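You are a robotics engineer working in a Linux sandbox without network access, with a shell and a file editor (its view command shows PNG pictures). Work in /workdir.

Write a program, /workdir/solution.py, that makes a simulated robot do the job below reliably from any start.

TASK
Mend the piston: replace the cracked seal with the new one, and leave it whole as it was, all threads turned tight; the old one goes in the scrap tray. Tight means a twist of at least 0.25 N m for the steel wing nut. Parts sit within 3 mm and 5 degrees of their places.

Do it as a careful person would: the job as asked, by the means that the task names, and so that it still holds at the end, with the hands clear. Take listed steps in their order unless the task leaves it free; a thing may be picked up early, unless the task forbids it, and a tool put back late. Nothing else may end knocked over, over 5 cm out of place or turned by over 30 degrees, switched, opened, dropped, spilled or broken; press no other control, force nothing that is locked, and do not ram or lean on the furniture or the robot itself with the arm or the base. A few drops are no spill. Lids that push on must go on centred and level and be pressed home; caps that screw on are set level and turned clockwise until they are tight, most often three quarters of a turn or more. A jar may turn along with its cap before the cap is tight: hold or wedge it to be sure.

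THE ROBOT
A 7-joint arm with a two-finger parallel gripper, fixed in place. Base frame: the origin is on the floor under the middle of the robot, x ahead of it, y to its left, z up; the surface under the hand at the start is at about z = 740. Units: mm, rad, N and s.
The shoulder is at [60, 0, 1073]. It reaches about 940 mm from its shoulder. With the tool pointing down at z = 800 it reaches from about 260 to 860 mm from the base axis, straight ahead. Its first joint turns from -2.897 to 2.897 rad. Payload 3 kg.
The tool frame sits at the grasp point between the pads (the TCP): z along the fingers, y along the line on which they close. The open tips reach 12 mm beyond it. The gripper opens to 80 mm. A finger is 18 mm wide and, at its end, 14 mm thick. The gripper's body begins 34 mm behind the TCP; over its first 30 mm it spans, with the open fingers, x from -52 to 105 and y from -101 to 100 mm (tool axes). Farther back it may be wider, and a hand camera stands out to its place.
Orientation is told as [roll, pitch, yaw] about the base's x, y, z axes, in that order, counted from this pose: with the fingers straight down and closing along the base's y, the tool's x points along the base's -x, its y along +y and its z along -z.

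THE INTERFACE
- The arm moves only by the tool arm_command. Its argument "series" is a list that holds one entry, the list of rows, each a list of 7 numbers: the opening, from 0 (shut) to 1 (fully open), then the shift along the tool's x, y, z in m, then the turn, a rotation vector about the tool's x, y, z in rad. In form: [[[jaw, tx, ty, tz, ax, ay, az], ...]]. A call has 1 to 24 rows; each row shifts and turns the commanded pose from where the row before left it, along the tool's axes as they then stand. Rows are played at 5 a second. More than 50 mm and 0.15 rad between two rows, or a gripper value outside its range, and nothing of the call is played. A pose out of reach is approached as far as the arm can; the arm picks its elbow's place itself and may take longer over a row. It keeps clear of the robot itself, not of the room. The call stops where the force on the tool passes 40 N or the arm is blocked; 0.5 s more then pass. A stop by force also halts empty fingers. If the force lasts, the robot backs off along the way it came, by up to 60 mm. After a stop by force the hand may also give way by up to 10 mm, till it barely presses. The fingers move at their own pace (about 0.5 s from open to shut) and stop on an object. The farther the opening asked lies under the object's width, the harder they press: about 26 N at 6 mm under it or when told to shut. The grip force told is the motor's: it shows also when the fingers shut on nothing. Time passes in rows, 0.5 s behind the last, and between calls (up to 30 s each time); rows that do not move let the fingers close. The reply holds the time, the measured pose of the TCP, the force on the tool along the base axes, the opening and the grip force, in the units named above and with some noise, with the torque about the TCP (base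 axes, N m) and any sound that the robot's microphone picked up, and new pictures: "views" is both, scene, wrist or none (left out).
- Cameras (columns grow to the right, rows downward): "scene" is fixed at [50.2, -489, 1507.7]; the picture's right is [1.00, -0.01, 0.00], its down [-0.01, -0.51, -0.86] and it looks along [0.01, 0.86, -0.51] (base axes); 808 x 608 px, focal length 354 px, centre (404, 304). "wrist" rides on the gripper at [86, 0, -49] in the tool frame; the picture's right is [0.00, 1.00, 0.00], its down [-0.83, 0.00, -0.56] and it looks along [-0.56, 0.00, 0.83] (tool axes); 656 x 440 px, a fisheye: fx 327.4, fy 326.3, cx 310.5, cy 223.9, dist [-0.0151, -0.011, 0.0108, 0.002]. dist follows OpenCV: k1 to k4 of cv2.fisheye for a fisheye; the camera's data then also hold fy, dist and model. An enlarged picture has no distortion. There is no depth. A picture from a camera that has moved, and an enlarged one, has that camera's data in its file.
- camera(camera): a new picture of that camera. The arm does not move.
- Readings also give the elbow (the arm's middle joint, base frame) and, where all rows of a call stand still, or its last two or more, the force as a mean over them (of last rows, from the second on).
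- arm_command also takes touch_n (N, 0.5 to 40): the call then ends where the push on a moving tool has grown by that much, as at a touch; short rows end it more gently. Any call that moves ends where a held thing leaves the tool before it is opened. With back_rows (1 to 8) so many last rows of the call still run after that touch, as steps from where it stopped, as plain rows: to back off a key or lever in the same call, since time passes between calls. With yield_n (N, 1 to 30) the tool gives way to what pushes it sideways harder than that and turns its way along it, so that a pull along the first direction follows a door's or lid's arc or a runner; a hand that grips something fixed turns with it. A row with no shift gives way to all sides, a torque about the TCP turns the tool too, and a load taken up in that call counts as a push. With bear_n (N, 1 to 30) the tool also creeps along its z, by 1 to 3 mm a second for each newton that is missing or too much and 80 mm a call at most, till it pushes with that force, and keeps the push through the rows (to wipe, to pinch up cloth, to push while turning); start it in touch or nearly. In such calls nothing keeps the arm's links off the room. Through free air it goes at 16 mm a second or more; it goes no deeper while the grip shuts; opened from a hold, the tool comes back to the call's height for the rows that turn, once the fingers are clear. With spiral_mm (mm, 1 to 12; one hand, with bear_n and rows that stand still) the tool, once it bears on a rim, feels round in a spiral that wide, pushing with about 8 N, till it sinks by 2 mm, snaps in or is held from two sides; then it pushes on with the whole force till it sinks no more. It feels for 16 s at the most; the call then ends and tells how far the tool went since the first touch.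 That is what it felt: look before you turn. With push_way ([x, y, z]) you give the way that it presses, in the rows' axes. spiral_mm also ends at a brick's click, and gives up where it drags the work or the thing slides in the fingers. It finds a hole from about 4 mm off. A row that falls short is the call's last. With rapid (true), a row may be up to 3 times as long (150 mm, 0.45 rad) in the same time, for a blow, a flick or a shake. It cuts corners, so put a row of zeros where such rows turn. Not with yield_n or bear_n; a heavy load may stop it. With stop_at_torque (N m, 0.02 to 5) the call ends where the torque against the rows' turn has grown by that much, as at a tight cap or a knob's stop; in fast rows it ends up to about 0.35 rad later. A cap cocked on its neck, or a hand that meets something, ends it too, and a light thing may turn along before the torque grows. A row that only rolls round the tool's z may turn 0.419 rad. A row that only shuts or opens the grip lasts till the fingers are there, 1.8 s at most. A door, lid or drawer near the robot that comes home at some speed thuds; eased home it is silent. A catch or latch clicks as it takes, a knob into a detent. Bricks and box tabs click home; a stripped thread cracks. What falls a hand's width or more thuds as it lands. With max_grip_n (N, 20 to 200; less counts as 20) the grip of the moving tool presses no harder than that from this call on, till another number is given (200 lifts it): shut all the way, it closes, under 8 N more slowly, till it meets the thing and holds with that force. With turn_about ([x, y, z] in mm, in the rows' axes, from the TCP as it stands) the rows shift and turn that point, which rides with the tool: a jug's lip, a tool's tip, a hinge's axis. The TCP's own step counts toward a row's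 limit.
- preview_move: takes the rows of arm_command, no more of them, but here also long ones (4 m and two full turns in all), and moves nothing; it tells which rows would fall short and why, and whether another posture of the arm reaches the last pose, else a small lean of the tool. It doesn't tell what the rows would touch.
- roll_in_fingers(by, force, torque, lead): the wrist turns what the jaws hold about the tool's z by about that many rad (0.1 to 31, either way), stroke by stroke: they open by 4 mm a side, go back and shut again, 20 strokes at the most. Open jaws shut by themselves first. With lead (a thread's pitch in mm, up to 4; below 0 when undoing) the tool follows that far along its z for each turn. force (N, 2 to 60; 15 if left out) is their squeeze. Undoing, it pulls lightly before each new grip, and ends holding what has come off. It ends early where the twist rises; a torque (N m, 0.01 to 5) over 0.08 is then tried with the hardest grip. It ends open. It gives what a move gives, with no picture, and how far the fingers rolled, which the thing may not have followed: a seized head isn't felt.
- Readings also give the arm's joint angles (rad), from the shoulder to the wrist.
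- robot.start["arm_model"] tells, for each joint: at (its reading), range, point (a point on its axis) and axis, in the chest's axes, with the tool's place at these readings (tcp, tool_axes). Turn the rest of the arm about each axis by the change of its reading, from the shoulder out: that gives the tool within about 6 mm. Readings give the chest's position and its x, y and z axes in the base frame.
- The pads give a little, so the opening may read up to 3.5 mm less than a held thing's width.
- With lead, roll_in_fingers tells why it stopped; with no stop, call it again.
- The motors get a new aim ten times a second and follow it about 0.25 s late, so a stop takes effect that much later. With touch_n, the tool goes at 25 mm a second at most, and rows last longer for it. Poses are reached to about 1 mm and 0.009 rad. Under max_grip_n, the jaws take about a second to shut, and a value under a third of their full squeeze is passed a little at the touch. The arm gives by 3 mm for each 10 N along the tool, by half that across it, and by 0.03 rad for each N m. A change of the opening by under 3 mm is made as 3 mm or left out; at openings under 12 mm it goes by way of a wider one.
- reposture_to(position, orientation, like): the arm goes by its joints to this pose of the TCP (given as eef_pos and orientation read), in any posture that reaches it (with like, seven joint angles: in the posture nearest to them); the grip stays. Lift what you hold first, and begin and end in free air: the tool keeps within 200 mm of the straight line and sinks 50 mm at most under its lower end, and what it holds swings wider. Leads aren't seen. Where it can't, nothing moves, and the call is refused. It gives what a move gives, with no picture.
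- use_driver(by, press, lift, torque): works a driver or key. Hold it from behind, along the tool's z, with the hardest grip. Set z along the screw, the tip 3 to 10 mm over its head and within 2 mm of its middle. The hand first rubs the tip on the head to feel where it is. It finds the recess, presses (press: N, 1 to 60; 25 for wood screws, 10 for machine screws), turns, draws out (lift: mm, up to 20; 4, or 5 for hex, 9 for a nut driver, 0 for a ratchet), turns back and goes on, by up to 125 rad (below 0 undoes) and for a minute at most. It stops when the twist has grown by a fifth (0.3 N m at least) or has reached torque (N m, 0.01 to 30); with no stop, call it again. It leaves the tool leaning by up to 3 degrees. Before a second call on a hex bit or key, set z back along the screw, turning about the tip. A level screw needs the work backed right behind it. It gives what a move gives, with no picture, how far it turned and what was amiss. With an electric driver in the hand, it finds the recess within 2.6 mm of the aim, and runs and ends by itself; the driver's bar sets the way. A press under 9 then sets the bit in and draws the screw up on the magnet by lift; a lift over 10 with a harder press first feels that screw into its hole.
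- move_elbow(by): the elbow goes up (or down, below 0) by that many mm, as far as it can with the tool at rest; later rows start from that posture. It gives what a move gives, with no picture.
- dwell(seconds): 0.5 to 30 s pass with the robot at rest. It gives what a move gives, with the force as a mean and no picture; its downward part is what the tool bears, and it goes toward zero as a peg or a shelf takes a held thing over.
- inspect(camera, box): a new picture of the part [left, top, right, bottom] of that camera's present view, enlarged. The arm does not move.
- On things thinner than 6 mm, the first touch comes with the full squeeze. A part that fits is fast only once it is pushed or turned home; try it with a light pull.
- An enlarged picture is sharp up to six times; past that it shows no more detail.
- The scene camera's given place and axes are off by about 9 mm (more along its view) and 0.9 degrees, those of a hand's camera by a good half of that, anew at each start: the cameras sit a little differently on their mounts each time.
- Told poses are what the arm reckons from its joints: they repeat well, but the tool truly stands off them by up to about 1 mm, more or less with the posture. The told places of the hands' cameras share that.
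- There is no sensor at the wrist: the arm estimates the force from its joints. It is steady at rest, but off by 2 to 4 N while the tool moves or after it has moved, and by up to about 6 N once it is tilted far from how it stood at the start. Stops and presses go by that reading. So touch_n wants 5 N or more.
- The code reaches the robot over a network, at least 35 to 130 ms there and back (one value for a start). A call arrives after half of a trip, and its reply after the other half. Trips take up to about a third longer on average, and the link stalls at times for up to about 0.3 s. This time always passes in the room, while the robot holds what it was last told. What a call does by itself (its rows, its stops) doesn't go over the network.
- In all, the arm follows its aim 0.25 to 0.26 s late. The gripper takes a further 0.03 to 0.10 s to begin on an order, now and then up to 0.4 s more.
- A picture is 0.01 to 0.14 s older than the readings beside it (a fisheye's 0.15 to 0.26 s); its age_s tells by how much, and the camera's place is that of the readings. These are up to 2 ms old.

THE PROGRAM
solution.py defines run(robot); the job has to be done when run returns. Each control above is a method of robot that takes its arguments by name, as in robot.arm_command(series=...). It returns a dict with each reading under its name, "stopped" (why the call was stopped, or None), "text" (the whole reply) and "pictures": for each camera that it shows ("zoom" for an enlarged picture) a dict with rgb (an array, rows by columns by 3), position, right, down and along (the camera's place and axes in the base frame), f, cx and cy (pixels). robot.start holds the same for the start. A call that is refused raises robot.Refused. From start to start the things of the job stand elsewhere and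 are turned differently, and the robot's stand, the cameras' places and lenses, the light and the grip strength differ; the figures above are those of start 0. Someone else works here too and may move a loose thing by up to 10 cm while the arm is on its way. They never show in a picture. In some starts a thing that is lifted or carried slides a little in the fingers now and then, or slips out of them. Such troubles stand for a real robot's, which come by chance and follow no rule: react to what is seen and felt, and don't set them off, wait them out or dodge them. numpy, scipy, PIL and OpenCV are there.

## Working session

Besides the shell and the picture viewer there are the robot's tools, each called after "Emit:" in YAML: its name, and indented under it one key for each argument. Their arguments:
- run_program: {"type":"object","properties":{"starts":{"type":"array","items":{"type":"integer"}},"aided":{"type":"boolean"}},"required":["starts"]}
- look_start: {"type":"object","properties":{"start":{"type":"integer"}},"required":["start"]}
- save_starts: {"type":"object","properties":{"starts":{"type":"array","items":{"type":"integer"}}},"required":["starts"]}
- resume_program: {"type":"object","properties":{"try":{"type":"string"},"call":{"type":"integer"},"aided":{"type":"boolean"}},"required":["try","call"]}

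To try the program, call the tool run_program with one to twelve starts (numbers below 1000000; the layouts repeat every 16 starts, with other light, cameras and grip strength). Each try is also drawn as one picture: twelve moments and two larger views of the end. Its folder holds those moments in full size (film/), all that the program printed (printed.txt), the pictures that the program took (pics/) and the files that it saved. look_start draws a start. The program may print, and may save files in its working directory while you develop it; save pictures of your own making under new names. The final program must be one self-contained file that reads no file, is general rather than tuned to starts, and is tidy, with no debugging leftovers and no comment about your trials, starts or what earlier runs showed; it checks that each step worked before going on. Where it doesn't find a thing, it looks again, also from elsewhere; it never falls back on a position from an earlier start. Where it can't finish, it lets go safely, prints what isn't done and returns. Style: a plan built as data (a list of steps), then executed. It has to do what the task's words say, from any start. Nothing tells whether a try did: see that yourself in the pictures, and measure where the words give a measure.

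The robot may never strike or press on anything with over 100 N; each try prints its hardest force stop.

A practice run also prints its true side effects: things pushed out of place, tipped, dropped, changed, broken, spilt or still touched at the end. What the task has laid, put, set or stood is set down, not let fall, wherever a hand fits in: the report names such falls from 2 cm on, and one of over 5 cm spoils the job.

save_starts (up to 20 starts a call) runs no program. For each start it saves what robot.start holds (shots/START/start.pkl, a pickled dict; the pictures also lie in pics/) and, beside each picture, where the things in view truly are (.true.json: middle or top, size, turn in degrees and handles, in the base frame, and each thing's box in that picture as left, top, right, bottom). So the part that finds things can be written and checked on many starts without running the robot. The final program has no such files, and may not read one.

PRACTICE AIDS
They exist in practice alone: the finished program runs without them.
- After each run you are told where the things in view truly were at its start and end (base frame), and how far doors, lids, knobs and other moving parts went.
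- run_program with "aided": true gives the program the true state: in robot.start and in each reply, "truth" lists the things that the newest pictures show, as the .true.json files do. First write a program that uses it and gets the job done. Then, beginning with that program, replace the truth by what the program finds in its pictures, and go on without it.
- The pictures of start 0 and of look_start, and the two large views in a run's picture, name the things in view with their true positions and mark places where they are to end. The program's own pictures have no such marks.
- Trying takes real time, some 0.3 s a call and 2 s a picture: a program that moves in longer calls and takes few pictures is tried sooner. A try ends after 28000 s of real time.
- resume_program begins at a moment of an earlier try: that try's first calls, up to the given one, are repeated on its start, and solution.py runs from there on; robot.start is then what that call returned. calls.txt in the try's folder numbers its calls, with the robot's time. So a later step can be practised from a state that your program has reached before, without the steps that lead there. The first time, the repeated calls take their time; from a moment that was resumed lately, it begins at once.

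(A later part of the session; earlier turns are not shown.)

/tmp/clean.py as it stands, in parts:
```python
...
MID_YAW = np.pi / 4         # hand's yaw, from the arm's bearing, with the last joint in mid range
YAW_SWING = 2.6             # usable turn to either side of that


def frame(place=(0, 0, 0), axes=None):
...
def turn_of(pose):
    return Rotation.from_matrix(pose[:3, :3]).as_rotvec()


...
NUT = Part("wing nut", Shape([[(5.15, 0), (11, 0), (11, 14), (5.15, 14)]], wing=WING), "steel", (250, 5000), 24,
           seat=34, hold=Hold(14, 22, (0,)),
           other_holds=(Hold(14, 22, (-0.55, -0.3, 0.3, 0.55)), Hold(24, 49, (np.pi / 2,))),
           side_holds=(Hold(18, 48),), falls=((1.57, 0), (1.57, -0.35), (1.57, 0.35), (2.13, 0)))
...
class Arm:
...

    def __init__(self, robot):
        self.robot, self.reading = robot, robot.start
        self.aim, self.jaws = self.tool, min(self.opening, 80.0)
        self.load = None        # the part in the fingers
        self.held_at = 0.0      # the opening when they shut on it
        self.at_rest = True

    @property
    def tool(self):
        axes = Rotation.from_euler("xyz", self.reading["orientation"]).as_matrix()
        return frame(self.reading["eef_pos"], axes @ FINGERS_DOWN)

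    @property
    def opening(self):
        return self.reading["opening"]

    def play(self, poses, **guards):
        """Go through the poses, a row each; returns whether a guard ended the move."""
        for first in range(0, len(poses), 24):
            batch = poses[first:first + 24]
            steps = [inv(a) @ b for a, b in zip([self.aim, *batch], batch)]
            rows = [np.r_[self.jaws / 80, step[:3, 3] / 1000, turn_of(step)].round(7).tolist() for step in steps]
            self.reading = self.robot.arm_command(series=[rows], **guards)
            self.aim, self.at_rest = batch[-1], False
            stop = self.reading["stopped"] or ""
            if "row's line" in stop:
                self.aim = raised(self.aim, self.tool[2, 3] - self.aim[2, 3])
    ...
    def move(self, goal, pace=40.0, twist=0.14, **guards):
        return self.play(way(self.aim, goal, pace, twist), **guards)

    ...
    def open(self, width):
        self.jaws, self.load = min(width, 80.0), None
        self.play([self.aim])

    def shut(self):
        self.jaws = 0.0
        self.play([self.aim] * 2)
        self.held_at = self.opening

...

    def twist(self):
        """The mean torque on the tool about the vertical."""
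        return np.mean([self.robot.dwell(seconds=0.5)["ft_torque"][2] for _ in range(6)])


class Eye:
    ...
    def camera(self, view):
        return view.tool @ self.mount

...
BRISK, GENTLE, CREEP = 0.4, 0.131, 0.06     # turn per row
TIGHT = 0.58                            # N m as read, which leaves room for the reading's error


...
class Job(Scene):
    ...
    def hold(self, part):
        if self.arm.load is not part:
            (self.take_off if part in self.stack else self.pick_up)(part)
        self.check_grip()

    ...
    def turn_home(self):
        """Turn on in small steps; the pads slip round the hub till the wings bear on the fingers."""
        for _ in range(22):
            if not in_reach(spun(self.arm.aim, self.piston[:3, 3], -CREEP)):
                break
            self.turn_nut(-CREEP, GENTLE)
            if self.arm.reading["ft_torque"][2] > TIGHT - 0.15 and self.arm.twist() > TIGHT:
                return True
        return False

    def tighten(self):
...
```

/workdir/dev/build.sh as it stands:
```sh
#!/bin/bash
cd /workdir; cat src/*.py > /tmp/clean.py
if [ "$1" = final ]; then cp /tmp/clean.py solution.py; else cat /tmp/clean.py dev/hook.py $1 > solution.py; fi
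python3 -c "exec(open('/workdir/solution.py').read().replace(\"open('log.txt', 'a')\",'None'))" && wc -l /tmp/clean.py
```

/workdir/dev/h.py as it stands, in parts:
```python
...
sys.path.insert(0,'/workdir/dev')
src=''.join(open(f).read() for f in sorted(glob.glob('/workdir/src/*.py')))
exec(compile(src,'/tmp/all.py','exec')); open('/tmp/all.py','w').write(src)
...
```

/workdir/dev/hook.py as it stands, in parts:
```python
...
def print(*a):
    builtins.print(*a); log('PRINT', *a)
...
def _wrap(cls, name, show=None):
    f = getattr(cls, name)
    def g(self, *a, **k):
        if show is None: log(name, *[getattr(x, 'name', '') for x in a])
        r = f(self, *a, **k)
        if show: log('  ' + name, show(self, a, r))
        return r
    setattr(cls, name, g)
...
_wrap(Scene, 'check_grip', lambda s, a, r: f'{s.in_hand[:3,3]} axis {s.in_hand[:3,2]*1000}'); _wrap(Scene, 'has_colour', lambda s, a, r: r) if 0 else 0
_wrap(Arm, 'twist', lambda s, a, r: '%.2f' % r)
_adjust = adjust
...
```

Emit:
resume_program:
  try: "040_start3003"
  call: 393
  aided: true

```text
start 3003: the program ran to its end; ended at 762 s after 190 calls; force stops 0; side effects: none; picture: runs/042_start3003/film.png
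truly, at the start (base frame, mm): backing plate middle [680.0, -100.0, 813.0], turned -90.0 degrees; new seal middle [491.0, -164.0, 749.0], turned 74.0 degrees; brass follower middle [680.0, -100.0, 835.0], turned -90.0 degrees; steel wing nut middle [680.0, -100.0, 864.0], turned -90.0 degrees; cracked seal middle [680.0, -100.0, 825.0], turned -90.0 degrees; scrap tray top [690.0, 150.0, 744.0], turned -90.0 degrees; scrap tray middle [690.0, 150.0, 754.0], turned -90.0 degrees
truly, at the end (base frame, mm): backing plate middle [680.0, -100.0, 813.0], turned -90.0 degrees; new seal middle [681.0, -100.0, 825.0], turned 86.0 degrees; brass follower middle [680.0, -100.0, 835.0], turned -77.0 degrees; steel wing nut middle [680.0, -100.0, 864.0], turned -87.0 degrees; cracked seal middle [689.0, 151.0, 753.0], turned -52.0 degrees; scrap tray top [690.0, 150.0, 744.0], turned -90.0 degrees; leaflet middle [906.0, -142.0, 873.0], turned -85.0 degrees; scrap tray middle [690.0, 150.0, 754.0], turned -90.0 degrees
held [0.56 0.58 0.58 0.62 0.63 0.64 0.63 0.61 0.59 0.44] [-70.0]
open [0.47 0.47 0.48 0.47 0.47 0.47 0.47 0.47 0.47 0.47 0.47 0.47 0.47 0.47
 0.46 0.46 0.47 0.46 0.46 0.46 0.46 0.46 0.47 0.47 0.47 0.47 0.47 0.48
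 0.47 0.47 0.47 0.47 0.47 0.47 0.46 0.47 0.47 0.47 0.46 0.46 0.46 0.46
 0.46 0.46 0.46 0.46 0.46 0.47 0.46 0.46] [-70.0]
regrip 0.52
0 1.459 19.7 0.36 [-73.0]
1 1.401 19.7 0.38 [-75.0]
2 1.341 19.7 0.32 [-78.0]
3 1.281 20.1 0.25 [-79.0]
4 1.222 20.4 0.35 [-79.0]
5 1.157 20.7 0.34 [-79.0]
6 1.094 20.9 0.37 [-79.0]
7 1.038 21.1 0.3 [-80.0]
8 0.986 21.1 0.52 [-81.0]
9 0.93 21.2 0.6 [-84.0]
10 0.873 21.2 0.86 [-87.0]
open [0.18 0.18 0.18 0.18 0.19 0.18 0.18 0.19 0.18 0.18 0.19 0.18 0.19 0.19
 0.19 0.18 0.19 0.19 0.19 0.19 0.19 0.19 0.19 0.18 0.19 0.19 0.19 0.19
 0.19 0.18] [-87.0]
```

```bash
cd /workdir; cat > solution.py <<'EOF'
import numpy as np
def run(robot):
    def tz(n):
        return np.array([robot.dwell(seconds=0.5)["ft_torque"][2] for _ in range(n)])
    def nut():
        t = robot.camera(camera="wrist")["truth"]; t = t["things"] if isinstance(t, dict) else t
        return [x["yaw"] for x in t if "nut" in x["name"]]
    def cmd(j, a=0, n=1):
        return robot.arm_command(series=[[[j, 0, 0, 0, 0, 0, a]] * n])
    for k in range(24):
        r = cmd(0, 0.06)
        snd = [l for l in r["text"].split("\n") if "sound" in l or "crack" in l or "stopped" in l]
        h = tz(3)
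        line = [k, r["orientation"][2], r["opening"], h, nut(), snd]
        if k >= 7:
            a = robot.dwell(seconds=0.5)
            cmd(34 / 80); b = robot.dwell(seconds=0.5)
            line += ["held", a["ft_torque"][2], "free", b["ft_torque"][2], "diff", round(a["ft_torque"][2] - b["ft_torque"][2], 2), "spring", round(a["orientation"][2] - b["orientation"][2], 3)]
            cmd(0, 0, 2)
        print(*line)
        if snd: break
    cmd(66 / 80)
EOF
cat > dev/t41.py <<'EOF'
import re, glob, numpy as np
R = []
for d in sorted(glob.glob('runs/03[3-9]_*')):
    try: L = open(d + '/log.txt').read().split('\n')
    except OSError: continue
    j = [k for k, l in enumerate(L) if 'STEP inspect_piston' in l]
    if not j: continue
    a, t, b = L[j[0] - 3:j[0]]
    yaw = lambda l: float(re.search(r'\] \[\S+ \S+ (\S+)\]', l).group(1)); T = lambda l: float(re.search(r'Tz (\S+)', l).group(1))
    R.append((float(t.split()[-1]) - T(b), T(a) - T(b), yaw(a) - yaw(b)))
R = np.array(R); print(R[R[:, 0].argsort()].round(3)); print(np.corrcoef(R.T))
EOF
python3 dev/t41.py
```

```text
Traceback (most recent call last):
  File "/workdir/dev/t41.py", line 10, in <module>
    R.append((float(t.split()[-1]) - T(b), T(a) - T(b), yaw(a) - yaw(b)))
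                                           ~^^^
  File "/workdir/dev/t41.py", line 9, in <lambda>
    yaw = lambda l: float(re.search(r'\] \[\S+ \S+ (\S+)\]', l).group(1)); T = lambda l: float(re.search(r'Tz (\S+)', l).group(1))
                                                                                               ^^^^^^^^^^^^^^^^^^^^^^^^^^^^^^^
AttributeError: 'NoneType' object has no attribute 'group'
```

Emit:
resume_program:
  try: "040_start3003"
  call: 393
  aided: true

```text
start 3003: the program ran to its end; ended at 747 s after 189 calls; force stops 0; side effects: none; picture: runs/043_start3003/film.png
truly, at the start (base frame, mm): backing plate middle [680.0, -100.0, 813.0], turned -90.0 degrees; new seal middle [491.0, -164.0, 749.0], turned 74.0 degrees; brass follower middle [680.0, -100.0, 835.0], turned -90.0 degrees; steel wing nut middle [680.0, -100.0, 864.0], turned -90.0 degrees; cracked seal middle [680.0, -100.0, 825.0], turned -90.0 degrees; scrap tray top [690.0, 150.0, 744.0], turned -90.0 degrees; scrap tray middle [690.0, 150.0, 754.0], turned -90.0 degrees
truly, at the end (base frame, mm): backing plate middle [680.0, -100.0, 813.0], turned -90.0 degrees; new seal middle [681.0, -100.0, 825.0], turned 86.0 degrees; brass follower middle [680.0, -100.0, 835.0], turned -77.0 degrees; steel wing nut middle [680.0, -100.0, 864.0], turned -123.0 degrees; cracked seal middle [689.0, 151.0, 753.0], turned -52.0 degrees; scrap tray top [690.0, 150.0, 744.0], turned -90.0 degrees; leaflet middle [906.0, -142.0, 873.0], turned -85.0 degrees; scrap tray middle [690.0, 150.0, 754.0], turned -90.0 degrees
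0 1.457 19.7 [0.48 0.46 0.45] [-73.0] []
1 1.396 19.7 [0.61 0.34 0.35] [-75.0] []
2 1.342 19.7 [0.54 0.74 0.66] [-78.0] []
3 1.283 20.1 [0.64 0.76 0.66] [-78.0] []
4 1.22 20.6 [0.66 0.58 0.48] [-79.0] []
5 1.157 20.7 [0.46 0.42 0.41] [-79.0] []
6 1.094 20.9 [0.32 0.22 0.2 ] [-79.0] []
7 1.037 21.1 [0.34 0.33 0.29] [-79.0] [] held 0.33 free 0.16 diff 0.17 spring 0.009
8 0.988 21.1 [0.49 0.59 0.42] [-81.0] [] held 0.66 free 0.26 diff 0.4 spring 0.009
9 0.927 21.2 [0.79 0.52 0.71] [-84.0] [] held 0.72 free 0.2 diff 0.52 spring 0.009
10 0.869 21.2 [0.92 0.73 0.75] [-87.0] [] held 1.02 free 0.34 diff 0.68 spring 0.018
11 0.813 21.2 [1.1  0.66 0.85] [-90.0] [] held 0.62 free 0.34 diff 0.28 spring 0.018
12 0.759 21.4 [0.96 1.26 1.22] [-93.0] [] held 1.12 free 0.24 diff 0.88 spring 0.017
13 0.703 21.4 [0.93 0.69 0.91] [-96.0] [] held 0.88 free 0.24 diff 0.64 spring 0.026
14 0.644 21.6 [1.34 1.31 1.08] [-99.0] [] held 0.95 free 0.19 diff 0.76 spring 0.027
15 0.588 21.8 [1.37 1.18 1.49] [-102.0] [] held 1.44 free 0.24 diff 1.2 spring 0.026
16 0.532 21.8 [1.88 1.75 1.29] [-105.0] [] held 1.25 free 0.27 diff 0.98 spring 0.035
17 0.48 21.9 [1.91 1.49 1.43] [-108.0] [] held 1.2 free 0.17 diff 1.03 spring 0.035
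18 0.421 21.9 [1.95 1.63 1.73] [-111.0] [] held 1.44 free 0.22 diff 1.22 spring 0.035
19 0.368 21.9 [1.86 1.62 1.72] [-114.0] [] held 1.37 free 0.29 diff 1.08 spring 0.043
20 0.311 22.6 [2.05 1.82 1.76] [-116.0] [] held 1.88 free 0.3 diff 1.58 spring 0.045
21 0.255 23.3 [2.05 1.82 1.67] [-119.0] [] held 1.41 free 0.15 diff 1.26 spring 0.045
22 0.201 24.0 [2.45 2.   1.84] [-121.0] [] held 1.97 free 0.24 diff 1.73 spring 0.053
23 0.141 25.2 [2.49 2.3  2.23] [-123.0] [] held 1.81 free 0.21 diff 1.6 spring 0.054
```

```bash
cd /workdir; cp /tmp/final_040.py solution.py; cat > dev/t41.py <<'EOF'
import re, glob, numpy as np
np.set_printoptions(suppress=True, linewidth=200)
R = []
for d in sorted(glob.glob('runs/03[3-9]_*')):
    try: L = open(d + '/log.txt').read().split('\n')
    except OSError: continue
    j = [k for k, l in enumerate(L) if 'STEP inspect_piston' in l]
    if not j: continue
    a, b = [l for l in L[:j[0]] if ' Tz ' in l][-2:]
    t = [l for l in L[:j[0]] if ' twist ' in l][-1]
    yaw = lambda l: float(re.search(r'\] \[\S+ \S+ (\S+)\]', l).group(1)); T = lambda l: float(re.search(r'Tz (\S+)', l).group(1))
    R.append((float(t.split()[-1]) - T(b), T(a) - T(b), (yaw(a) - yaw(b)) / .03))
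R = np.array(R); R = R[R[:, 0].argsort()]; print(R.T.round(2)); print(np.corrcoef(R.T).round(2), R.mean(0), R.std(0))
EOF
python3 dev/t41.py; grep -n -B14 -A8 "passed its limit" runs/035_start316/log.txt | cut -c1-230 | head -60
```

```text
[[0.38 0.4  0.43 0.44 0.46 0.46 0.47 0.47 0.5  0.51 0.51 0.51 0.52 0.54 0.54 0.55 0.55 0.56 0.56 0.57 0.58 0.58 0.59 0.59 0.61 0.62 0.63 0.63 0.63 0.63 0.63 0.64 0.66 0.66 0.67 0.67 0.67 0.68 0.68
  0.68 0.68 0.69 0.69 0.69 0.71 0.71 0.71 0.71 0.76 0.76 0.76 0.77 0.79 0.8  0.81 0.82 0.82 0.85 0.89]
 [0.66 0.71 0.82 0.73 0.68 0.76 0.81 0.8  0.73 0.75 0.64 0.59 0.74 0.59 0.9  1.03 0.62 0.99 0.69 0.72 0.97 0.51 1.09 0.83 1.03 1.02 0.79 0.97 0.87 0.89 0.71 0.91 0.8  0.99 0.77 0.58 0.8  1.09 0.82
  0.74 0.97 0.97 1.07 1.16 0.83 0.87 1.04 0.92 1.18 1.05 1.24 1.13 1.16 1.05 1.16 1.13 1.24 1.21 1.12]
 [0.63 0.7  0.73 0.93 0.63 0.87 0.77 0.87 0.53 0.83 0.77 1.1  0.9  0.37 0.93 1.03 0.8  0.93 0.93 0.87 0.87 0.3  0.97 1.2  0.53 0.93 1.07 1.07 0.4  0.87 1.07 0.47 0.8  0.93 1.03 0.7  0.97 0.9  1.
  0.93 1.   0.97 1.37 1.2  1.1  0.87 0.87 1.1  1.13 0.9  1.23 1.   1.2  1.3  1.07 1.17 0.67 1.1  1.43]]
[[1.   0.71 0.51]
 [0.71 1.   0.51]
 [0.51 0.51 1.  ]] [0.62847458 0.89220339 0.91186441] [0.11804644 0.18863531 0.23440133]
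141- 209.8   roomiest [482.78 241.93 919.26] [ 0.52  0.   -0.    0.  ] room 22.0
142- 209.8       #142 8  [483.0, 241.7, 919.7] [-0.002, 0.002, 0.52] F [-0.7, 1.0, -3.0] Tz -0.02 o 25.1 
143- 217.3   match 034_nut [475.85 251.65 738.91] yaw 31.3 tilt 0.0 share 0.16 moved [-6.93  9.72 -0.36] cpu 0.9
144- 217.3   match 035_nut [479.29 257.45 756.64] yaw 12.9 tilt 121.8 share 0.71 moved [-3.49  1.54  6.4 ] cpu 2.7
145- 217.3   roomiest [482.57 242.51 753.28] [ 1.79  0.37  0.08 -0.  ] room 9.4
146- 217.3   roomiest [482.57 242.51 753.28] [ 1.79  0.37  0.08 -0.  ] room 9.4
147- 217.3       #146 1  [482.7, 241.9, 919.5] [-0.002, 0.002, 0.52] F [-0.5, 1.2, -3.0] Tz -0.01 o 73.8 
148- 222.4       #147 12  [483.1, 241.6, 919.8] [0.0, -0.38, 1.789] F [-0.2, 0.9, -1.2] Tz 0.02 o 73.8 
149- 225.5       #148 5  [482.8, 241.7, 795.8] [0.002, -0.381, 1.785] F [-1.4, 0.9, -1.1] Tz 0.12 o 73.8 
150- 228.2   match 036_nut [479.41 258.74 755.65] yaw 12.4 tilt 121.4 share 0.80 moved [ 0.12  1.29 -0.99] cpu 0.4
151- 228.2 grasp wing nut  
152- 228.2       #151 1  [482.8, 242.9, 795.9] [0.002, -0.379, 1.786] F [-0.8, -2.1, -0.7] Tz 0.11 o 73.8 
153- 229.5       #152 3  [483.2, 243.4, 785.7] [0.002, -0.379, 1.786] F [-0.7, 1.9, -0.9] Tz 0.01 o 73.8 
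154- 230.7       #153 12 {'touch_n': 8} [482.8, 243.0, 754.0] [0.004, -0.379, 1.786] F [1.7, 0.2, 1.4] Tz 0.26 o 73.8 
155: 233.7       #154 2  [483.0, 242.7, 754.1] [0.007, -0.377, 1.784] F [-0.5, -0.9, 1.2] Tz 0.11 o 53.9 ['stops so far: 1, the hardest at 40 N', 'stopped in row 1: the force on the tool passed its limit at 40 N (the readings are 
156: 234.6 PRINT Trouble: the arm was stopped (stopped in row 1: the force on the tool passed its limit at 40 N (the readings are from after the stop); the commanded pose is now the measured one).
157- 234.6 recover 
158- 234.6       #155 1  [482.8, 242.8, 754.1] [0.005, -0.379, 1.786] F [0.8, -0.9, -2.2] Tz 0.01 o 79.0 ['stops so far: 1, the hardest at 40 N']
159- 235.6       #156 7  [481.1, 242.4, 919.2] [0.007, -0.377, 1.784] F [-0.5, -0.1, -1.8] Tz 0.06 o 79.0 ['stops so far: 1, the hardest at 40 N']
160- 237.6 pick_up wing nut
161- 237.6   roomiest [479.41 258.74 919.26] [ 0.55  0.   -0.    0.  ] room 22.0
162- 237.6       #157 12  [478.7, 259.0, 919.5] [0.0, -0.009, 0.552] F [-1.0, -1.8, 1.2] Tz 0.14 o 79.0 ['stops so far: 1, the hardest at 40 N']
163- 241.7   match 037_nut [481.4  249.12 738.16] yaw 28.3 tilt 0.0 share 0.19 moved [ 1.99 -9.62 -1.1 ] cpu 0.9
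164- 241.7   match 038_nut [478.75 256.82 757.29] yaw 13.9 tilt 121.5 share 0.73 moved [ -0.66 -15.89   7.05] cpu 2.6
```

```bash
cd /workdir; cat dev/ed.py; ls src; cp -r src /tmp/src_040; python3 - <<'EOF'
import glob
def sub(a, b):
    hits = [f for f in glob.glob('/workdir/src/*.py') if a in open(f).read()]
    assert len(hits) == 1, (a, hits)
    s = open(hits[0]).read(); assert s.count(a) == 1
    open(hits[0], 'w').write(s.replace(a, b))
sub('''    def twist(self):
        """The mean torque on the tool about the vertical."""
        return np.mean([self.robot.dwell(seconds=0.5)["ft_torque"][2] for _ in range(6)])
''', '''    @property
    def torque(self):
        """On the tool, about the vertical; the joints' friction gives it an offset that changes as they move."""
        return self.reading["ft_torque"][2]

    def release_twist(self, width):
        """Open the fingers; returns the twist that they bore, by the drop in torque and the wrist's spring."""
        torque, wound = self.torque, self.tool
        self.open(width)
        spring = turn_of(wound @ inv(self.tool))[2]
        return (torque - self.torque + spring / WRIST_GIVE) / 2
''')
sub('''YAW_SWING = 2.6             # usable turn to either side of that
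''', '''YAW_SWING = 2.6             # usable turn to either side of that
WRIST_GIVE = 0.03           # rad for each N m
''')
sub('''TIGHT = 0.58                            # N m as read, which leaves room for the reading's error
''', '''TIGHT = 0.75                            # N m as measured, which leaves room for the measure's error
''')
sub('''            if self.arm.reading["ft_torque"][2] > TIGHT - 0.15 and self.arm.twist() > TIGHT:
                return True
        return False
''', '''            if self.arm.torque > TIGHT - 0.2:
                if self.arm.release_twist(NUT.hold.width + 12) > TIGHT:
                    return True
                self.arm.shut()
        return False
''')
s = open('/workdir/dev/hook.py').read()
open('/workdir/dev/hook.py', 'w').write(s.replace("_wrap(Arm, 'twist',", "_wrap(Arm, 'release_twist',"))
EOF
dev/build.sh
```

```text
def sub(p,*pairs):
    s=open(p).read()
    for a,b in pairs:
        assert s.count(a)==1,(p,a,s.count(a))
        s=s.replace(a,b)
    open(p,'w').write(s)
def between(p,a,b,new):
    s=open(p).read(); i=s.index(a); j=s.index(b,i) if b else len(s)
    open(p,'w').write(s[:i]+new+s[j:])
a_head.py
b_shapes.py
c_vision.py
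d_arm.py
e_bench.py
f_scene.py
g_job.py
h_plan.py
1537 /tmp/clean.py
```

Emit:
run_program:
  starts: [3003,3021,305,2005]

```text
start 3003: the program ran to its end; ended at 687 s after 477 calls; force stops 0; side effects: none; picture: runs/044_start3003/film.png
truly, at the start (base frame, mm): backing plate middle [680.0, -100.0, 813.0], turned -90.0 degrees; new seal middle [491.0, -164.0, 749.0], turned 74.0 degrees; brass follower middle [680.0, -100.0, 835.0], turned -90.0 degrees; steel wing nut middle [680.0, -100.0, 864.0], turned -90.0 degrees; cracked seal middle [680.0, -100.0, 825.0], turned -90.0 degrees; scrap tray top [690.0, 150.0, 744.0], turned -90.0 degrees; scrap tray middle [690.0, 150.0, 754.0], turned -90.0 degrees
truly, at the end (base frame, mm): backing plate middle [680.0, -101.0, 813.0], turned -90.0 degrees; new seal middle [680.0, -100.0, 825.0], turned 98.0 degrees; brass follower middle [680.0, -100.0, 835.0], turned -89.0 degrees; steel wing nut middle [680.0, -100.0, 864.0], turned 95.0 degrees; cracked seal middle [691.0, 151.0, 753.0], turned -52.0 degrees; scrap tray top [690.0, 150.0, 744.0], turned -90.0 degrees
Trouble: the wing nut slipped out of the fingers.
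Trouble: the new seal slipped out of the fingers.
Trouble: the wing nut slipped out of the fingers.
The piston has its new seal, and the cracked one is in the scrap tray.

start 3021: the program ran to its end; ended at 636 s after 427 calls; force stops 0; side effects: none; picture: runs/044_start3021/film.png
truly, at the start (base frame, mm): backing plate middle [780.0, -200.0, 813.0], turned -90.0 degrees; new seal middle [849.0, -250.0, 749.0], turned -27.0 degrees; brass follower middle [780.0, -200.0, 835.0], turned -90.0 degrees; steel wing nut middle [780.0, -200.0, 864.0], turned -90.0 degrees; cracked seal middle [780.0, -200.0, 825.0], turned -90.0 degrees; scrap tray top [790.0, 50.0, 744.0], turned -90.0 degrees
truly, at the end (base frame, mm): backing plate middle [780.0, -200.0, 813.0], turned -91.0 degrees; new seal middle [780.0, -200.0, 825.0], turned 177.0 degrees; brass follower middle [780.0, -201.0, 835.0], turned -83.0 degrees; steel wing nut middle [780.0, -200.0, 864.0], turned -87.0 degrees; cracked seal middle [789.0, 50.0, 753.0], turned -41.0 degrees; scrap tray top [790.0, 50.0, 744.0], turned -90.0 degrees; scrap tray middle [790.0, 50.0, 754.0], turned -90.0 degrees
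Trouble: the follower slipped out of the fingers.
Trouble: the new seal slipped out of the fingers.
The piston has its new seal, and the cracked one is in the scrap tray.

start 305: the program ran to its end; ended at 537 s after 385 calls; force stops 0; side effects: none; picture: runs/044_start305/film.png
truly, at the start (base frame, mm): backing plate middle [622.0, 410.0, 813.0], turned -45.0 degrees; new seal middle [522.0, 312.0, 749.0], turned -25.0 degrees; brass follower middle [622.0, 410.0, 835.0], turned -45.0 degrees; steel wing nut middle [622.0, 410.0, 864.0], turned -45.0 degrees; cracked seal middle [622.0, 410.0, 825.0], turned -45.0 degrees; scrap tray top [452.0, 594.0, 744.0], turned -45.0 degrees
truly, at the end (base frame, mm): backing plate middle [623.0, 410.0, 813.0], turned -45.0 degrees; new seal middle [623.0, 410.0, 825.0], turned -17.0 degrees; brass follower middle [623.0, 410.0, 835.0], turned -45.0 degrees; steel wing nut middle [622.0, 410.0, 864.0], turned -43.0 degrees; cracked seal middle [453.0, 595.0, 753.0], turned -69.0 degrees; scrap tray top [452.0, 594.0, 744.0], turned -45.0 degrees
The piston has its new seal, and the cracked one is in the scrap tray.

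start 2005: the program ran to its end; ended at 716 s after 478 calls; force stops 0; side effects: none; picture: runs/044_start2005/film.png
truly, at the start (base frame, mm): backing plate middle [587.0, 375.0, 813.0], turned -45.0 degrees; new seal middle [548.0, 178.0, 749.0], turned -125.0 degrees; brass follower middle [587.0, 375.0, 835.0], turned -45.0 degrees; steel wing nut middle [587.0, 375.0, 864.0], turned -45.0 degrees; cracked seal middle [587.0, 375.0, 825.0], turned -45.0 degrees; scrap tray top [417.0, 559.0, 744.0], turned -45.0 degrees; scrap tray middle [417.0, 559.0, 754.0], turned -45.0 degrees
truly, at the end (base frame, mm): backing plate middle [587.0, 374.0, 813.0], turned -45.0 degrees; new seal middle [588.0, 375.0, 825.0], turned -110.0 degrees; brass follower middle [587.0, 375.0, 835.0], turned -44.0 degrees; steel wing nut middle [587.0, 375.0, 864.0], turned -38.0 degrees; cracked seal middle [418.0, 561.0, 753.0], turned -67.0 degrees; scrap tray top [417.0, 559.0, 744.0], turned -45.0 degrees
Trouble: the wing nut slipped out of the fingers.
Trouble: the wing nut is no longer where it was.
Trouble: the hand does not fit in at the wing nut.
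Trouble: the wing nut slipped out of the fingers.
Trouble: the new seal is no longer where it was.
The piston has its new seal, and the cracked one is in the scrap tray.
```

```bash
cd /workdir; for s in 3003 3021 305 2005; do echo "== $s"; awk '/STEP tighten/{f=1} /STEP inspect_piston/{f=0} f' runs/044_start$s/log.txt | tac | awk '{print} /stopped in row/{exit}' | tac | cut -c1-150; done
```

```text
== 3003
 642.8       #437 24 {'stop_at_torque': 0.4} [680.0, -100.9, 865.7] [0.002, 0.0, 1.459] F [-0.8, -1.0, 0.7] Tz -0.02 o 19.7 ['stopped in row 7: the to
 645.1       #438 1  [680.1, -100.6, 865.7] [0.0, 0.0, 1.423] F [0.2, -0.6, 0.2] Tz 0.6 o 19.7 
 645.9       #439 1  [680.1, -100.6, 865.7] [0.0, 0.0, 1.407] F [-0.2, -0.5, -0.2] Tz 0.14 o 33.8 
 646.9   release_twist 0.50
 646.9       #440 2  [680.1, -100.6, 865.7] [0.0, 0.0, 1.411] F [-0.6, -1.3, 0.7] Tz 0.22 o 19.7 
 648.1       #441 1  [680.1, -100.6, 865.7] [0.0, 0.0, 1.361] F [0.8, -2.0, -0.4] Tz 0.65 o 19.7 
 648.9       #442 1  [680.0, -100.4, 865.7] [0.002, 0.0, 1.348] F [-0.2, -1.0, -0.5] Tz 0.25 o 33.8 
 649.8   release_twist 0.42
 649.8       #443 2  [680.1, -100.5, 865.7] [0.0, 0.0, 1.352] F [-0.7, -1.8, 0.5] Tz 0.43 o 19.7 
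 651.0       #444 1  [680.1, -100.3, 865.8] [0.0, 0.0, 1.304] F [-0.3, -1.3, 1.1] Tz 0.77 o 20.1 
 651.8       #445 1  [680.1, -100.6, 865.8] [0.0, 0.0, 1.284] F [-0.3, -1.4, 1.3] Tz 0.3 o 34.2 
 652.8   release_twist 0.57
 652.8       #446 2  [680.1, -100.6, 865.8] [0.0, 0.0, 1.288] F [0.5, -1.3, 1.1] Tz 0.41 o 20.1 
 654.0       #447 1  [680.1, -100.6, 865.8] [0.002, 0.0, 1.241] F [-1.8, -1.0, 2.0] Tz 0.92 o 20.4 
 654.8       #448 1  [680.1, -100.6, 865.8] [0.002, 0.0, 1.23] F [-1.1, -0.8, 1.5] Tz 0.51 o 34.3 
 655.7   release_twist 0.39
 655.7       #449 2  [680.1, -100.6, 865.8] [0.002, 0.0, 1.232] F [-2.4, -0.5, 2.2] Tz 0.66 o 20.4 
 656.9       #450 1  [680.2, -100.3, 865.8] [0.002, 0.0, 1.178] F [0.0, -1.7, 1.1] Tz 0.74 o 20.7 
 657.7       #451 1  [680.2, -100.2, 865.8] [0.002, 0.0, 1.17] F [0.0, -1.6, 1.3] Tz 0.26 o 33.7 
 658.7   release_twist 0.37
 658.7       #452 2  [680.2, -100.3, 865.9] [0.0, 0.0, 1.17] F [1.1, -2.0, 1.1] Tz 0.21 o 20.7 
 659.9       #453 1  [680.3, -100.1, 865.9] [0.0, 0.0, 1.117] F [-0.3, -1.4, 2.3] Tz 0.64 o 20.9 
 660.6       #454 1  [680.2, -100.4, 865.7] [0.002, 0.0, 1.107] F [1.1, -1.7, 0.2] Tz 0.28 o 33.8 
 661.6   release_twist 0.35
 661.6       #455 2  [680.2, -100.4, 865.7] [0.0, 0.0, 1.108] F [1.0, -2.2, 0.6] Tz 0.28 o 20.9 
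 662.8       #456 1  [680.2, -100.5, 865.7] [0.0, 0.0, 1.054] F [1.3, -1.1, 0.5] Tz 0.44 o 21.1 
 663.6       #457 1  [680.1, -100.5, 865.7] [0.002, 0.0, 1.007] F [0.3, -0.8, 0.5] Tz 0.74 o 21.1 
 664.4       #458 1  [680.1, -100.5, 865.7] [0.002, 0.0, 0.986] F [0.6, -0.4, 0.1] Tz 0.2 o 34.2 
 665.3   release_twist 0.62
 665.3       #459 2  [680.1, -100.6, 865.8] [0.002, 0.0, 0.991] F [2.1, -1.1, 0.2] Tz 0.27 o 21.2 
 666.5       #460 1  [680.1, -100.6, 865.8] [0.002, 0.0, 0.946] F [-1.1, -0.1, 0.8] Tz 1.0 o 21.2 
 667.3       #461 1  [680.1, -100.6, 865.7] [0.002, 0.0, 0.927] F [0.0, 0.4, 0.0] Tz 0.32 o 34.2 
 668.3   release_twist 0.66
 668.3       #462 2  [680.1, -100.6, 865.8] [0.0, 0.0, 0.936] F [-1.7, 0.3, 1.5] Tz 0.74 o 21.2 
 669.5       #463 1  [680.1, -100.6, 865.8] [0.002, 0.0, 0.892] F [-1.3, -0.2, 1.6] Tz 1.12 o 21.2 
 670.2       #464 1  [680.1, -100.6, 865.8] [0.002, 0.0, 0.864] F [-0.5, 0.6, 0.7] Tz 0.23 o 34.3 
 671.2   release_twist 0.91
 671.2       #465 1  [680.1, -100.6, 865.8] [0.002, 0.0, 0.864] F [-0.6, 0.6, 0.8] Tz 0.24 o 66.3 
== 3021
 605.1       #401 24 {'stop_at_torque': 0.4} [779.8, -199.9, 865.0] [0.0, 0.002, 1.424] F [1.5, -0.9, -0.5] Tz -0.18 o 20.0 ['stopped in row 7: the to
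 607.5       #402 1  [779.8, -199.8, 865.0] [0.0, 0.002, 1.379] F [-0.1, -0.7, 0.3] Tz 0.23 o 20.0 
 608.4       #403 1  [780.1, -199.6, 864.6] [0.0, 0.002, 1.314] F [-0.6, -0.8, -0.3] Tz 0.17 o 20.4 
 609.2       #404 1  [780.2, -199.6, 864.6] [0.0, 0.002, 1.259] F [-1.1, 0.3, 0.4] Tz 0.46 o 20.8 
 610.1       #405 1  [780.1, -200.1, 864.6] [0.0, 0.002, 1.194] F [-0.8, -0.4, -0.9] Tz 0.25 o 20.8 
 610.9       #406 1  [780.1, -200.1, 864.6] [0.0, 0.0, 1.137] F [0.9, -0.7, -0.6] Tz 0.09 o 21.2 
 611.8       #407 1  [779.9, -200.2, 864.9] [0.0, 0.0, 1.077] F [1.6, -2.3, 0.9] Tz 0.36 o 21.2 
 612.6       #408 1  [779.9, -200.2, 864.9] [0.002, 0.0, 1.026] F [0.4, -1.7, 1.4] Tz 0.66 o 21.2 
 613.5       #409 1  [779.9, -200.2, 865.0] [0.0, 0.0, 1.005] F [-1.0, -0.8, 1.9] Tz 0.12 o 34.4 
 614.5   release_twist 0.62
 614.5       #410 2  [779.9, -200.2, 865.0] [0.0, 0.0, 1.011] F [0.0, -1.3, 1.5] Tz 0.33 o 21.2 
 615.8       #411 1  [779.9, -200.2, 865.0] [0.0, 0.0, 0.967] F [-0.3, -1.2, 2.0] Tz 0.54 o 21.2 
 616.6       #412 1  [779.9, -200.2, 865.0] [0.0, 0.0, 0.909] F [1.1, -1.6, 2.0] Tz 0.33 o 21.2 
 617.5       #413 1  [779.9, -200.2, 865.0] [0.0, 0.0, 0.855] F [0.8, -1.6, 1.9] Tz 0.63 o 21.6 
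 618.3       #414 1  [779.9, -200.2, 865.0] [0.0, 0.0, 0.827] F [-0.5, 0.1, 2.7] Tz 0.0 o 33.6 
 619.4   release_twist 0.78
 619.4       #415 1  [779.9, -200.3, 865.1] [0.0, 0.0, 0.827] F [-0.5, 0.0, 2.7] Tz 0.03 o 65.6 
== 305
 503.6       #355 24 {'stop_at_torque': 0.4} [622.5, 410.2, 864.7] [-0.002, 0.0, 2.1] F [0.9, 1.7, 0.5] Tz 0.13 o 19.8 ['stopped in row 7: the torque 
 506.3       #356 1  [622.5, 410.2, 864.7] [-0.002, 0.0, 2.059] F [0.4, 2.1, 1.1] Tz 0.61 o 19.8 
 507.0       #357 1  [622.5, 410.2, 864.7] [-0.002, 0.0, 2.04] F [0.2, 2.2, 0.7] Tz 0.07 o 33.8 
 508.0   release_twist 0.59
 508.0       #358 2  [622.5, 410.2, 864.7] [-0.002, 0.0, 2.046] F [1.4, 3.1, 0.7] Tz 0.13 o 19.9 
 509.1       #359 1  [622.4, 410.5, 864.7] [0.0, 0.002, 1.995] F [0.6, 3.7, 0.3] Tz 0.53 o 20.1 
 509.9       #360 1  [622.2, 410.9, 864.7] [0.0, 0.0, 1.934] F [1.2, 3.3, -0.1] Tz 0.48 o 20.5 
 510.7       #361 1  [622.4, 410.5, 864.7] [0.0, 0.0, 1.873] F [0.5, 3.2, 1.1] Tz 0.57 o 20.7 
 511.4       #362 1  [622.4, 410.5, 864.7] [0.0, 0.0, 1.862] F [0.4, 2.1, 0.8] Tz 0.32 o 33.8 
 512.4   release_twist 0.31
 512.4       #363 2  [622.4, 410.5, 864.7] [0.0, 0.0, 1.864] F [-0.6, 1.8, 1.2] Tz 0.48 o 20.7 
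 513.7       #364 1  [622.4, 410.5, 864.7] [0.0, 0.0, 1.815] F [0.5, 2.4, 1.0] Tz 0.53 o 20.9 
 514.5       #365 1  [622.3, 410.6, 864.7] [0.0, 0.0, 1.759] F [3.5, 3.7, 0.8] Tz 0.6 o 21.1 
 515.2       #366 1  [622.3, 410.6, 864.7] [0.0, 0.0, 1.74] F [1.2, 3.3, 0.6] Tz 0.23 o 34.0 
 516.2   release_twist 0.50
 516.2       #367 2  [622.3, 410.5, 864.8] [0.0, 0.0, 1.747] F [1.4, 1.9, 1.7] Tz 0.53 o 21.1 
 517.4       #368 1  [622.4, 410.5, 864.8] [0.0, 0.0, 1.704] F [1.2, 4.0, 2.0] Tz 0.78 o 21.1 
 518.1       #369 1  [622.4, 410.3, 864.6] [0.0, 0.0, 1.681] F [0.3, 3.1, 2.1] Tz 0.18 o 34.0 
 519.1   release_twist 0.68
 519.1       #370 2  [622.4, 410.5, 864.5] [0.0, 0.0, 1.686] F [-1.1, 3.1, 2.2] Tz 0.56 o 21.1 
 520.2       #371 1  [622.4, 410.5, 864.5] [0.0, 0.0, 1.647] F [-0.9, 1.3, 3.0] Tz 1.05 o 21.1 
 521.0       #372 1  [622.3, 410.5, 864.5] [0.0, 0.0, 1.62] F [0.9, 1.7, 2.1] Tz 0.21 o 34.0 
 521.9   release_twist 0.87
 521.9       #373 1  [622.4, 410.5, 864.5] [0.0, 0.0, 1.62] F [1.0, 1.7, 2.1] Tz 0.21 o 66.1 
== 2005
 685.9       #451 24 {'stop_at_torque': 0.4} [587.0, 374.0, 866.0] [-0.002, 0.0, 2.241] F [0.0, -0.1, -0.2] Tz -0.06 o 19.8 ['stopped in row 7: the to
 688.2       #452 1  [586.9, 374.2, 866.0] [0.0, 0.0, 2.201] F [-2.1, 0.0, 0.6] Tz 0.53 o 19.8 
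 688.9       #453 1  [586.7, 374.4, 866.0] [0.0, 0.0, 2.142] F [-2.4, -1.0, 0.5] Tz 0.6 o 19.8 
 689.7       #454 1  [586.7, 374.6, 866.1] [0.0, 0.0, 2.128] F [-2.3, -0.3, 0.0] Tz 0.13 o 33.9 
 690.6   release_twist 0.47
 690.6       #455 2  [586.7, 374.5, 866.1] [0.0, 0.0, 2.133] F [-2.8, -0.9, 0.4] Tz 0.35 o 20.0 
 691.8       #456 1  [586.6, 374.8, 866.1] [0.0, 0.002, 2.08] F [-3.5, -0.9, 0.2] Tz 0.52 o 20.2 
 692.5       #457 1  [586.8, 374.4, 866.1] [0.002, 0.002, 2.017] F [-3.1, -0.3, 1.0] Tz 0.54 o 20.7 
 693.3       #458 1  [586.8, 374.5, 866.0] [0.002, 0.0, 1.956] F [-1.7, -0.6, 0.6] Tz 0.45 o 20.9 
 694.0       #459 1  [586.8, 374.7, 866.0] [0.002, 0.002, 1.893] F [-1.3, 1.1, 0.4] Tz 0.31 o 20.9 
 694.8       #460 1  [586.9, 374.3, 866.0] [0.002, 0.0, 1.841] F [-3.0, 0.1, 1.3] Tz 0.43 o 21.1 
 695.5       #461 1  [586.9, 374.3, 866.0] [0.0, 0.0, 1.78] F [-2.9, -0.7, 2.0] Tz 0.62 o 21.1 
 696.3       #462 1  [586.9, 374.3, 866.0] [0.001, 0.0, 1.763] F [-2.8, -0.3, 1.5] Tz -0.02 o 34.1 
 697.2   release_twist 0.60
 697.2       #463 2  [586.9, 374.2, 866.1] [0.0, 0.0, 1.77] F [-4.2, -1.9, 2.5] Tz 0.41 o 21.3 
 698.4       #464 1  [586.9, 374.2, 866.1] [0.0, 0.0, 1.728] F [-3.0, -1.1, 3.3] Tz 0.8 o 21.1 
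 699.1       #465 1  [587.0, 374.2, 866.1] [0.0, 0.0, 1.702] F [-1.9, 0.0, 1.4] Tz 0.06 o 34.1 
 699.9   release_twist 0.80
 699.9       #466 1  [587.0, 374.2, 866.1] [0.0, 0.0, 1.702] F [-1.9, 0.0, 1.3] Tz 0.06 o 66.2 
```

```bash
cd /workdir; sed -i 's/^TIGHT = 0.75  /TIGHT = 0.8   /' src/g_job.py; grep -n "^TIGHT" src/g_job.py; sed -n 148,157p runs/035_start316/calls.txt; cat > solution.py <<'EOF'
import numpy as np
def run(robot):
    print(robot.start["eef_pos"], robot.start["opening"], robot.start["wrist_force"])
    def nut():
        t = robot.camera(camera="wrist")["truth"]; t = t["things"] if isinstance(t, dict) else t
        return [(x["centre"], x["yaw"], x["tilt"]) for x in t if "nut" in x["name"]]
    print(nut())
    robot.inspect(camera="wrist", box=[200, 130, 420, 350])
    for w in (66, 62, 58, 54, 50, 46, 42, 0):
        r = robot.arm_command(series=[[[w / 80, 0, 0, 0, 0, 0, 0]]])
        print(w, r["eef_pos"], r["opening"], r["wrist_force"], r["grasp_force"], r["stopped"], nut())
        if w in (54, 0): robot.inspect(camera="wrist", box=[200, 130, 420, 350])
EOF
grep -n "Trouble" -B12 runs/044_start2005/log.txt | grep -v "#[0-9]" | cut -c1-170 | sed -n 1,60p
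```

```text
10:TIGHT = 0.8                             # N m as measured, which leaves room for the measure's error
148 227.1 s arm_command
149 228.2 s dwell
150 228.3 s inspect
151 229.5 s arm_command
152 230.7 s arm_command
153 233.7 s arm_command
154 234.6 s arm_command
155 235.6 s arm_command
156 237.6 s arm_command
157 240.6 s arm_command
111- 169.1   match 026_nut [586.83 374.41 859.25] yaw 138.2 tilt 0.0 share 0.88 moved [-0.03  0.05 -0.08] cpu 0.4
116- 177.4   match 027_nut [-0.28 -0.24 13.65] yaw -1.5 tilt 179.3 share 0.79 moved [ 7.58 -0.26  2.06] cpu 1.8
117- 177.4   check_grip [-0.28 -0.24 13.65] axis [ -11.63    5.38 -999.92]
118- 177.4   free_spot [348.   364.   740.23]
120: 181.2 PRINT Trouble: the wing nut slipped out of the fingers.
--
154- 228.0   wide 35 [347.7 364.1 920.1]
155- 228.0   spots steel [[420.0, 420.0], [544.0, 397.0]]
156- 228.0   roomiest [419.82 419.9  920.23] [ 0.86  0.   -0.    0.  ] room 22.0
158- 235.1   match 036_nut [415.86 421.98 739.48] yaw 21.9 tilt 0.0 share 0.14 moved [-3.96  2.08 -0.76] cpu 1.0
159- 235.1   match 037_nut [406.41 425.3  749.09] yaw 76.4 tilt 87.7 share 0.68 moved [-13.41  -8.58  -2.12] cpu 2.6
160- 235.1   roomiest [423.86 420.97 754.25] [ 2.9   0.09  0.37 -0.  ] room 2.4
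161- 235.1   roomiest [423.86 420.97 754.25] [ 2.9   0.09  0.37 -0.  ] room 2.4
165- 246.6   match 038_nut [405.83 425.39 750.29] yaw 76.3 tilt 89.9 share 0.48 moved [-0.58  0.09  1.2 ] cpu 0.4
166: 246.6 PRINT Trouble: the wing nut is no longer where it was.
--
177- 253.1   roomiest [436.26 417.29 752.73] [-0.27  0.   -0.    0.  ] room 15.8
183- 267.3   roomiest [406.4  425.53 920.23] [ 1.39  0.   -0.    0.  ] room 22.0
185- 271.3   match 041_nut [421.07 416.72 740.35] yaw 105.6 tilt 0.0 share 0.14 moved [14.67 -8.81  0.12] cpu 0.9
186- 271.3   match 042_nut [410.02 423.14 759.76] yaw 76.3 tilt 121.3 share 0.84 moved [  3.62 -16.36   8.55] cpu 2.7
187- 271.3   roomiest [424.84 419.07 754.25] [ 2.87  0.1   0.37 -0.  ] room 0.7
188- 271.3   roomiest [424.84 419.07 754.25] [ 2.87  0.1   0.37 -0.  ] room 0.7
189: 271.3 PRINT Trouble: the hand does not fit in at the wing nut.
--
195- 277.9   match 044_nut [410.43 424.17 757.31] yaw 75.8 tilt 121.6 share 0.81 moved [  0.41 -12.95   6.1 ] cpu 2.5
196- 277.9   roomiest [425.24 420.18 754.25] [ 2.88  0.1   0.37 -0.  ] room 0.7
197- 277.9   roomiest [425.24 420.18 754.25] [ 2.88  0.1   0.37 -0.  ] room 0.7
198- 277.9 lift_out wing nut 
199- 277.9   roomiest [421.   421.87 752.73] [ 0.86  0.   -0.    0.  ] room 22.0
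205- 291.1 lay_down
207: 292.2 PRINT Trouble: the wing nut slipped out of the fingers.
--
324- 433.5 seated new seal
325- 433.5 put_on new seal
326- 433.5 pick_up new seal
327- 433.5   roomiest [547.62 177.03 920.23] [ 0.35  0.   -0.    0.  ] room 22.0
330- 439.4   match 065_cup [547.55 177.13 740.27] yaw 2.1 tilt 0.0 share 0.94 moved [-0.07  0.1   0.04] cpu 0.7
331- 439.4   roomiest [547.55 177.13 759.27] [ 0.35  0.   -0.    0.  ] room 22.0
332- 439.4   roomiest [547.55 177.13 759.27] [ 0.35  0.   -0.    0.  ] room 22.0
335- 444.5   match 066_cup [545.49 171.86 739.84] yaw -2.3 tilt 0.0 share 0.04 moved [-2.05 -5.27 -0.43] cpu 0.4
336: 444.5 PRINT Trouble: the new seal is no longer where it was.
```

Emit:
resume_program:
  try: "035_start316"
  call: 153
  aided: true

```text
start 316: the program ran to its end; ended at 243 s after 20 calls; force stops 0; side effects: piston nut is still touched; picture: runs/045_start316/film.png
truly, at the start (base frame, mm): backing plate middle [658.0, 304.0, 813.0], turned -45.0 degrees; new seal middle [811.0, 248.0, 749.0], turned -21.0 degrees; brass follower middle [658.0, 304.0, 835.0], turned -45.0 degrees; steel wing nut middle [658.0, 304.0, 864.0], turned -45.0 degrees; cracked seal middle [658.0, 304.0, 825.0], turned -45.0 degrees; scrap tray top [634.0, 185.0, 744.0], turned -106.0 degrees; scrap tray middle [634.0, 185.0, 754.0], turned -106.0 degrees
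truly, at the end (base frame, mm): backing plate middle [658.0, 304.0, 813.0], turned -45.0 degrees; new seal middle [811.0, 248.0, 749.0], turned -21.0 degrees; brass follower middle [658.0, 304.0, 835.0], turned -45.0 degrees; steel wing nut middle [482.0, 246.0, 749.0], turned -168.0 degrees; cracked seal middle [658.0, 304.0, 825.0], turned -45.0 degrees; scrap tray top [634.0, 185.0, 744.0], turned -106.0 degrees; scrap tray middle [634.0, 185.0, 754.0], turned -106.0 degrees
[482.6, 242.9, 753.9] 73.8 [1.7, 0.2, 1.4]
[([483.0, 246.0, 749.0], -167.0, 122)]
66 [482.8, 242.9, 753.9] 66.0 [1.4, 0.2, 1.7] 0.0 None [([483.0, 246.0, 749.0], -167.0, 122)]
62 [482.9, 242.8, 753.9] 62.0 [1.0, 0.2, 1.9] 1.0 None [([483.0, 246.0, 749.0], -167.0, 122)]
58 [482.2, 242.7, 753.9] 58.0 [0.6, 0.2, 2.6] 0.1 None [([483.0, 246.0, 749.0], -167.0, 122)]
54 [482.2, 242.6, 753.9] 54.2 [0.7, 0.3, 2.7] 1.3 None [([483.0, 246.0, 749.0], -167.0, 122)]
50 [482.3, 242.6, 753.9] 50.5 [0.4, 0.0, 2.2] 0.9 None [([483.0, 246.0, 749.0], -167.0, 122)]
46 [482.3, 242.5, 753.9] 49.3 [0.5, 0.3, 2.3] 16.6 None [([482.0, 246.0, 749.0], -168.0, 122)]
42 [482.3, 242.5, 753.9] 49.0 [0.5, 0.3, 2.3] 27.4 None [([482.0, 246.0, 749.0], -168.0, 122)]
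0 [482.3, 242.5, 753.9] 49.0 [0.5, 0.3, 2.5] 27.2 None [([482.0, 246.0, 749.0], -168.0, 122)]
```

```bash
cd /workdir; cat > solution.py <<'EOF'
def run(robot):
    r = robot.arm_command(series=[[[0, 0, 0, 0, 0, 0, 0]] * 2])
    print(r["eef_pos"], r["opening"], r["wrist_force"], r["grasp_force"], r["stopped"])
EOF
```

```text
(no output)
```

Emit:
resume_program:
  try: "035_start316"
  call: 153

```text
start 316: the program ran to its end; ended at 235 s after 1 calls; force stops 1, the hardest at 40 N; side effects: none; picture: runs/046_start316/film.png
truly, at the start (base frame, mm): backing plate middle [658.0, 304.0, 813.0], turned -45.0 degrees; new seal middle [811.0, 248.0, 749.0], turned -21.0 degrees; brass follower middle [658.0, 304.0, 835.0], turned -45.0 degrees; steel wing nut middle [658.0, 304.0, 864.0], turned -45.0 degrees; cracked seal middle [658.0, 304.0, 825.0], turned -45.0 degrees; scrap tray top [634.0, 185.0, 744.0], turned -106.0 degrees; scrap tray middle [634.0, 185.0, 754.0], turned -106.0 degrees
truly, at the end (base frame, mm): backing plate middle [658.0, 304.0, 813.0], turned -45.0 degrees; new seal middle [811.0, 248.0, 749.0], turned -21.0 degrees; brass follower middle [658.0, 304.0, 835.0], turned -45.0 degrees; steel wing nut middle [483.0, 246.0, 749.0], turned -168.0 degrees; cracked seal middle [658.0, 304.0, 825.0], turned -45.0 degrees; scrap tray top [634.0, 185.0, 744.0], turned -106.0 degrees; scrap tray middle [634.0, 185.0, 754.0], turned -106.0 degrees
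[482.8, 242.6, 754.0] 53.9 [-0.5, -0.9, 1.2] 0.0 stopped in row 1: the force on the tool passed its limit at 40 N (the readings are from after the stop); the commanded pose is now the measured one
```

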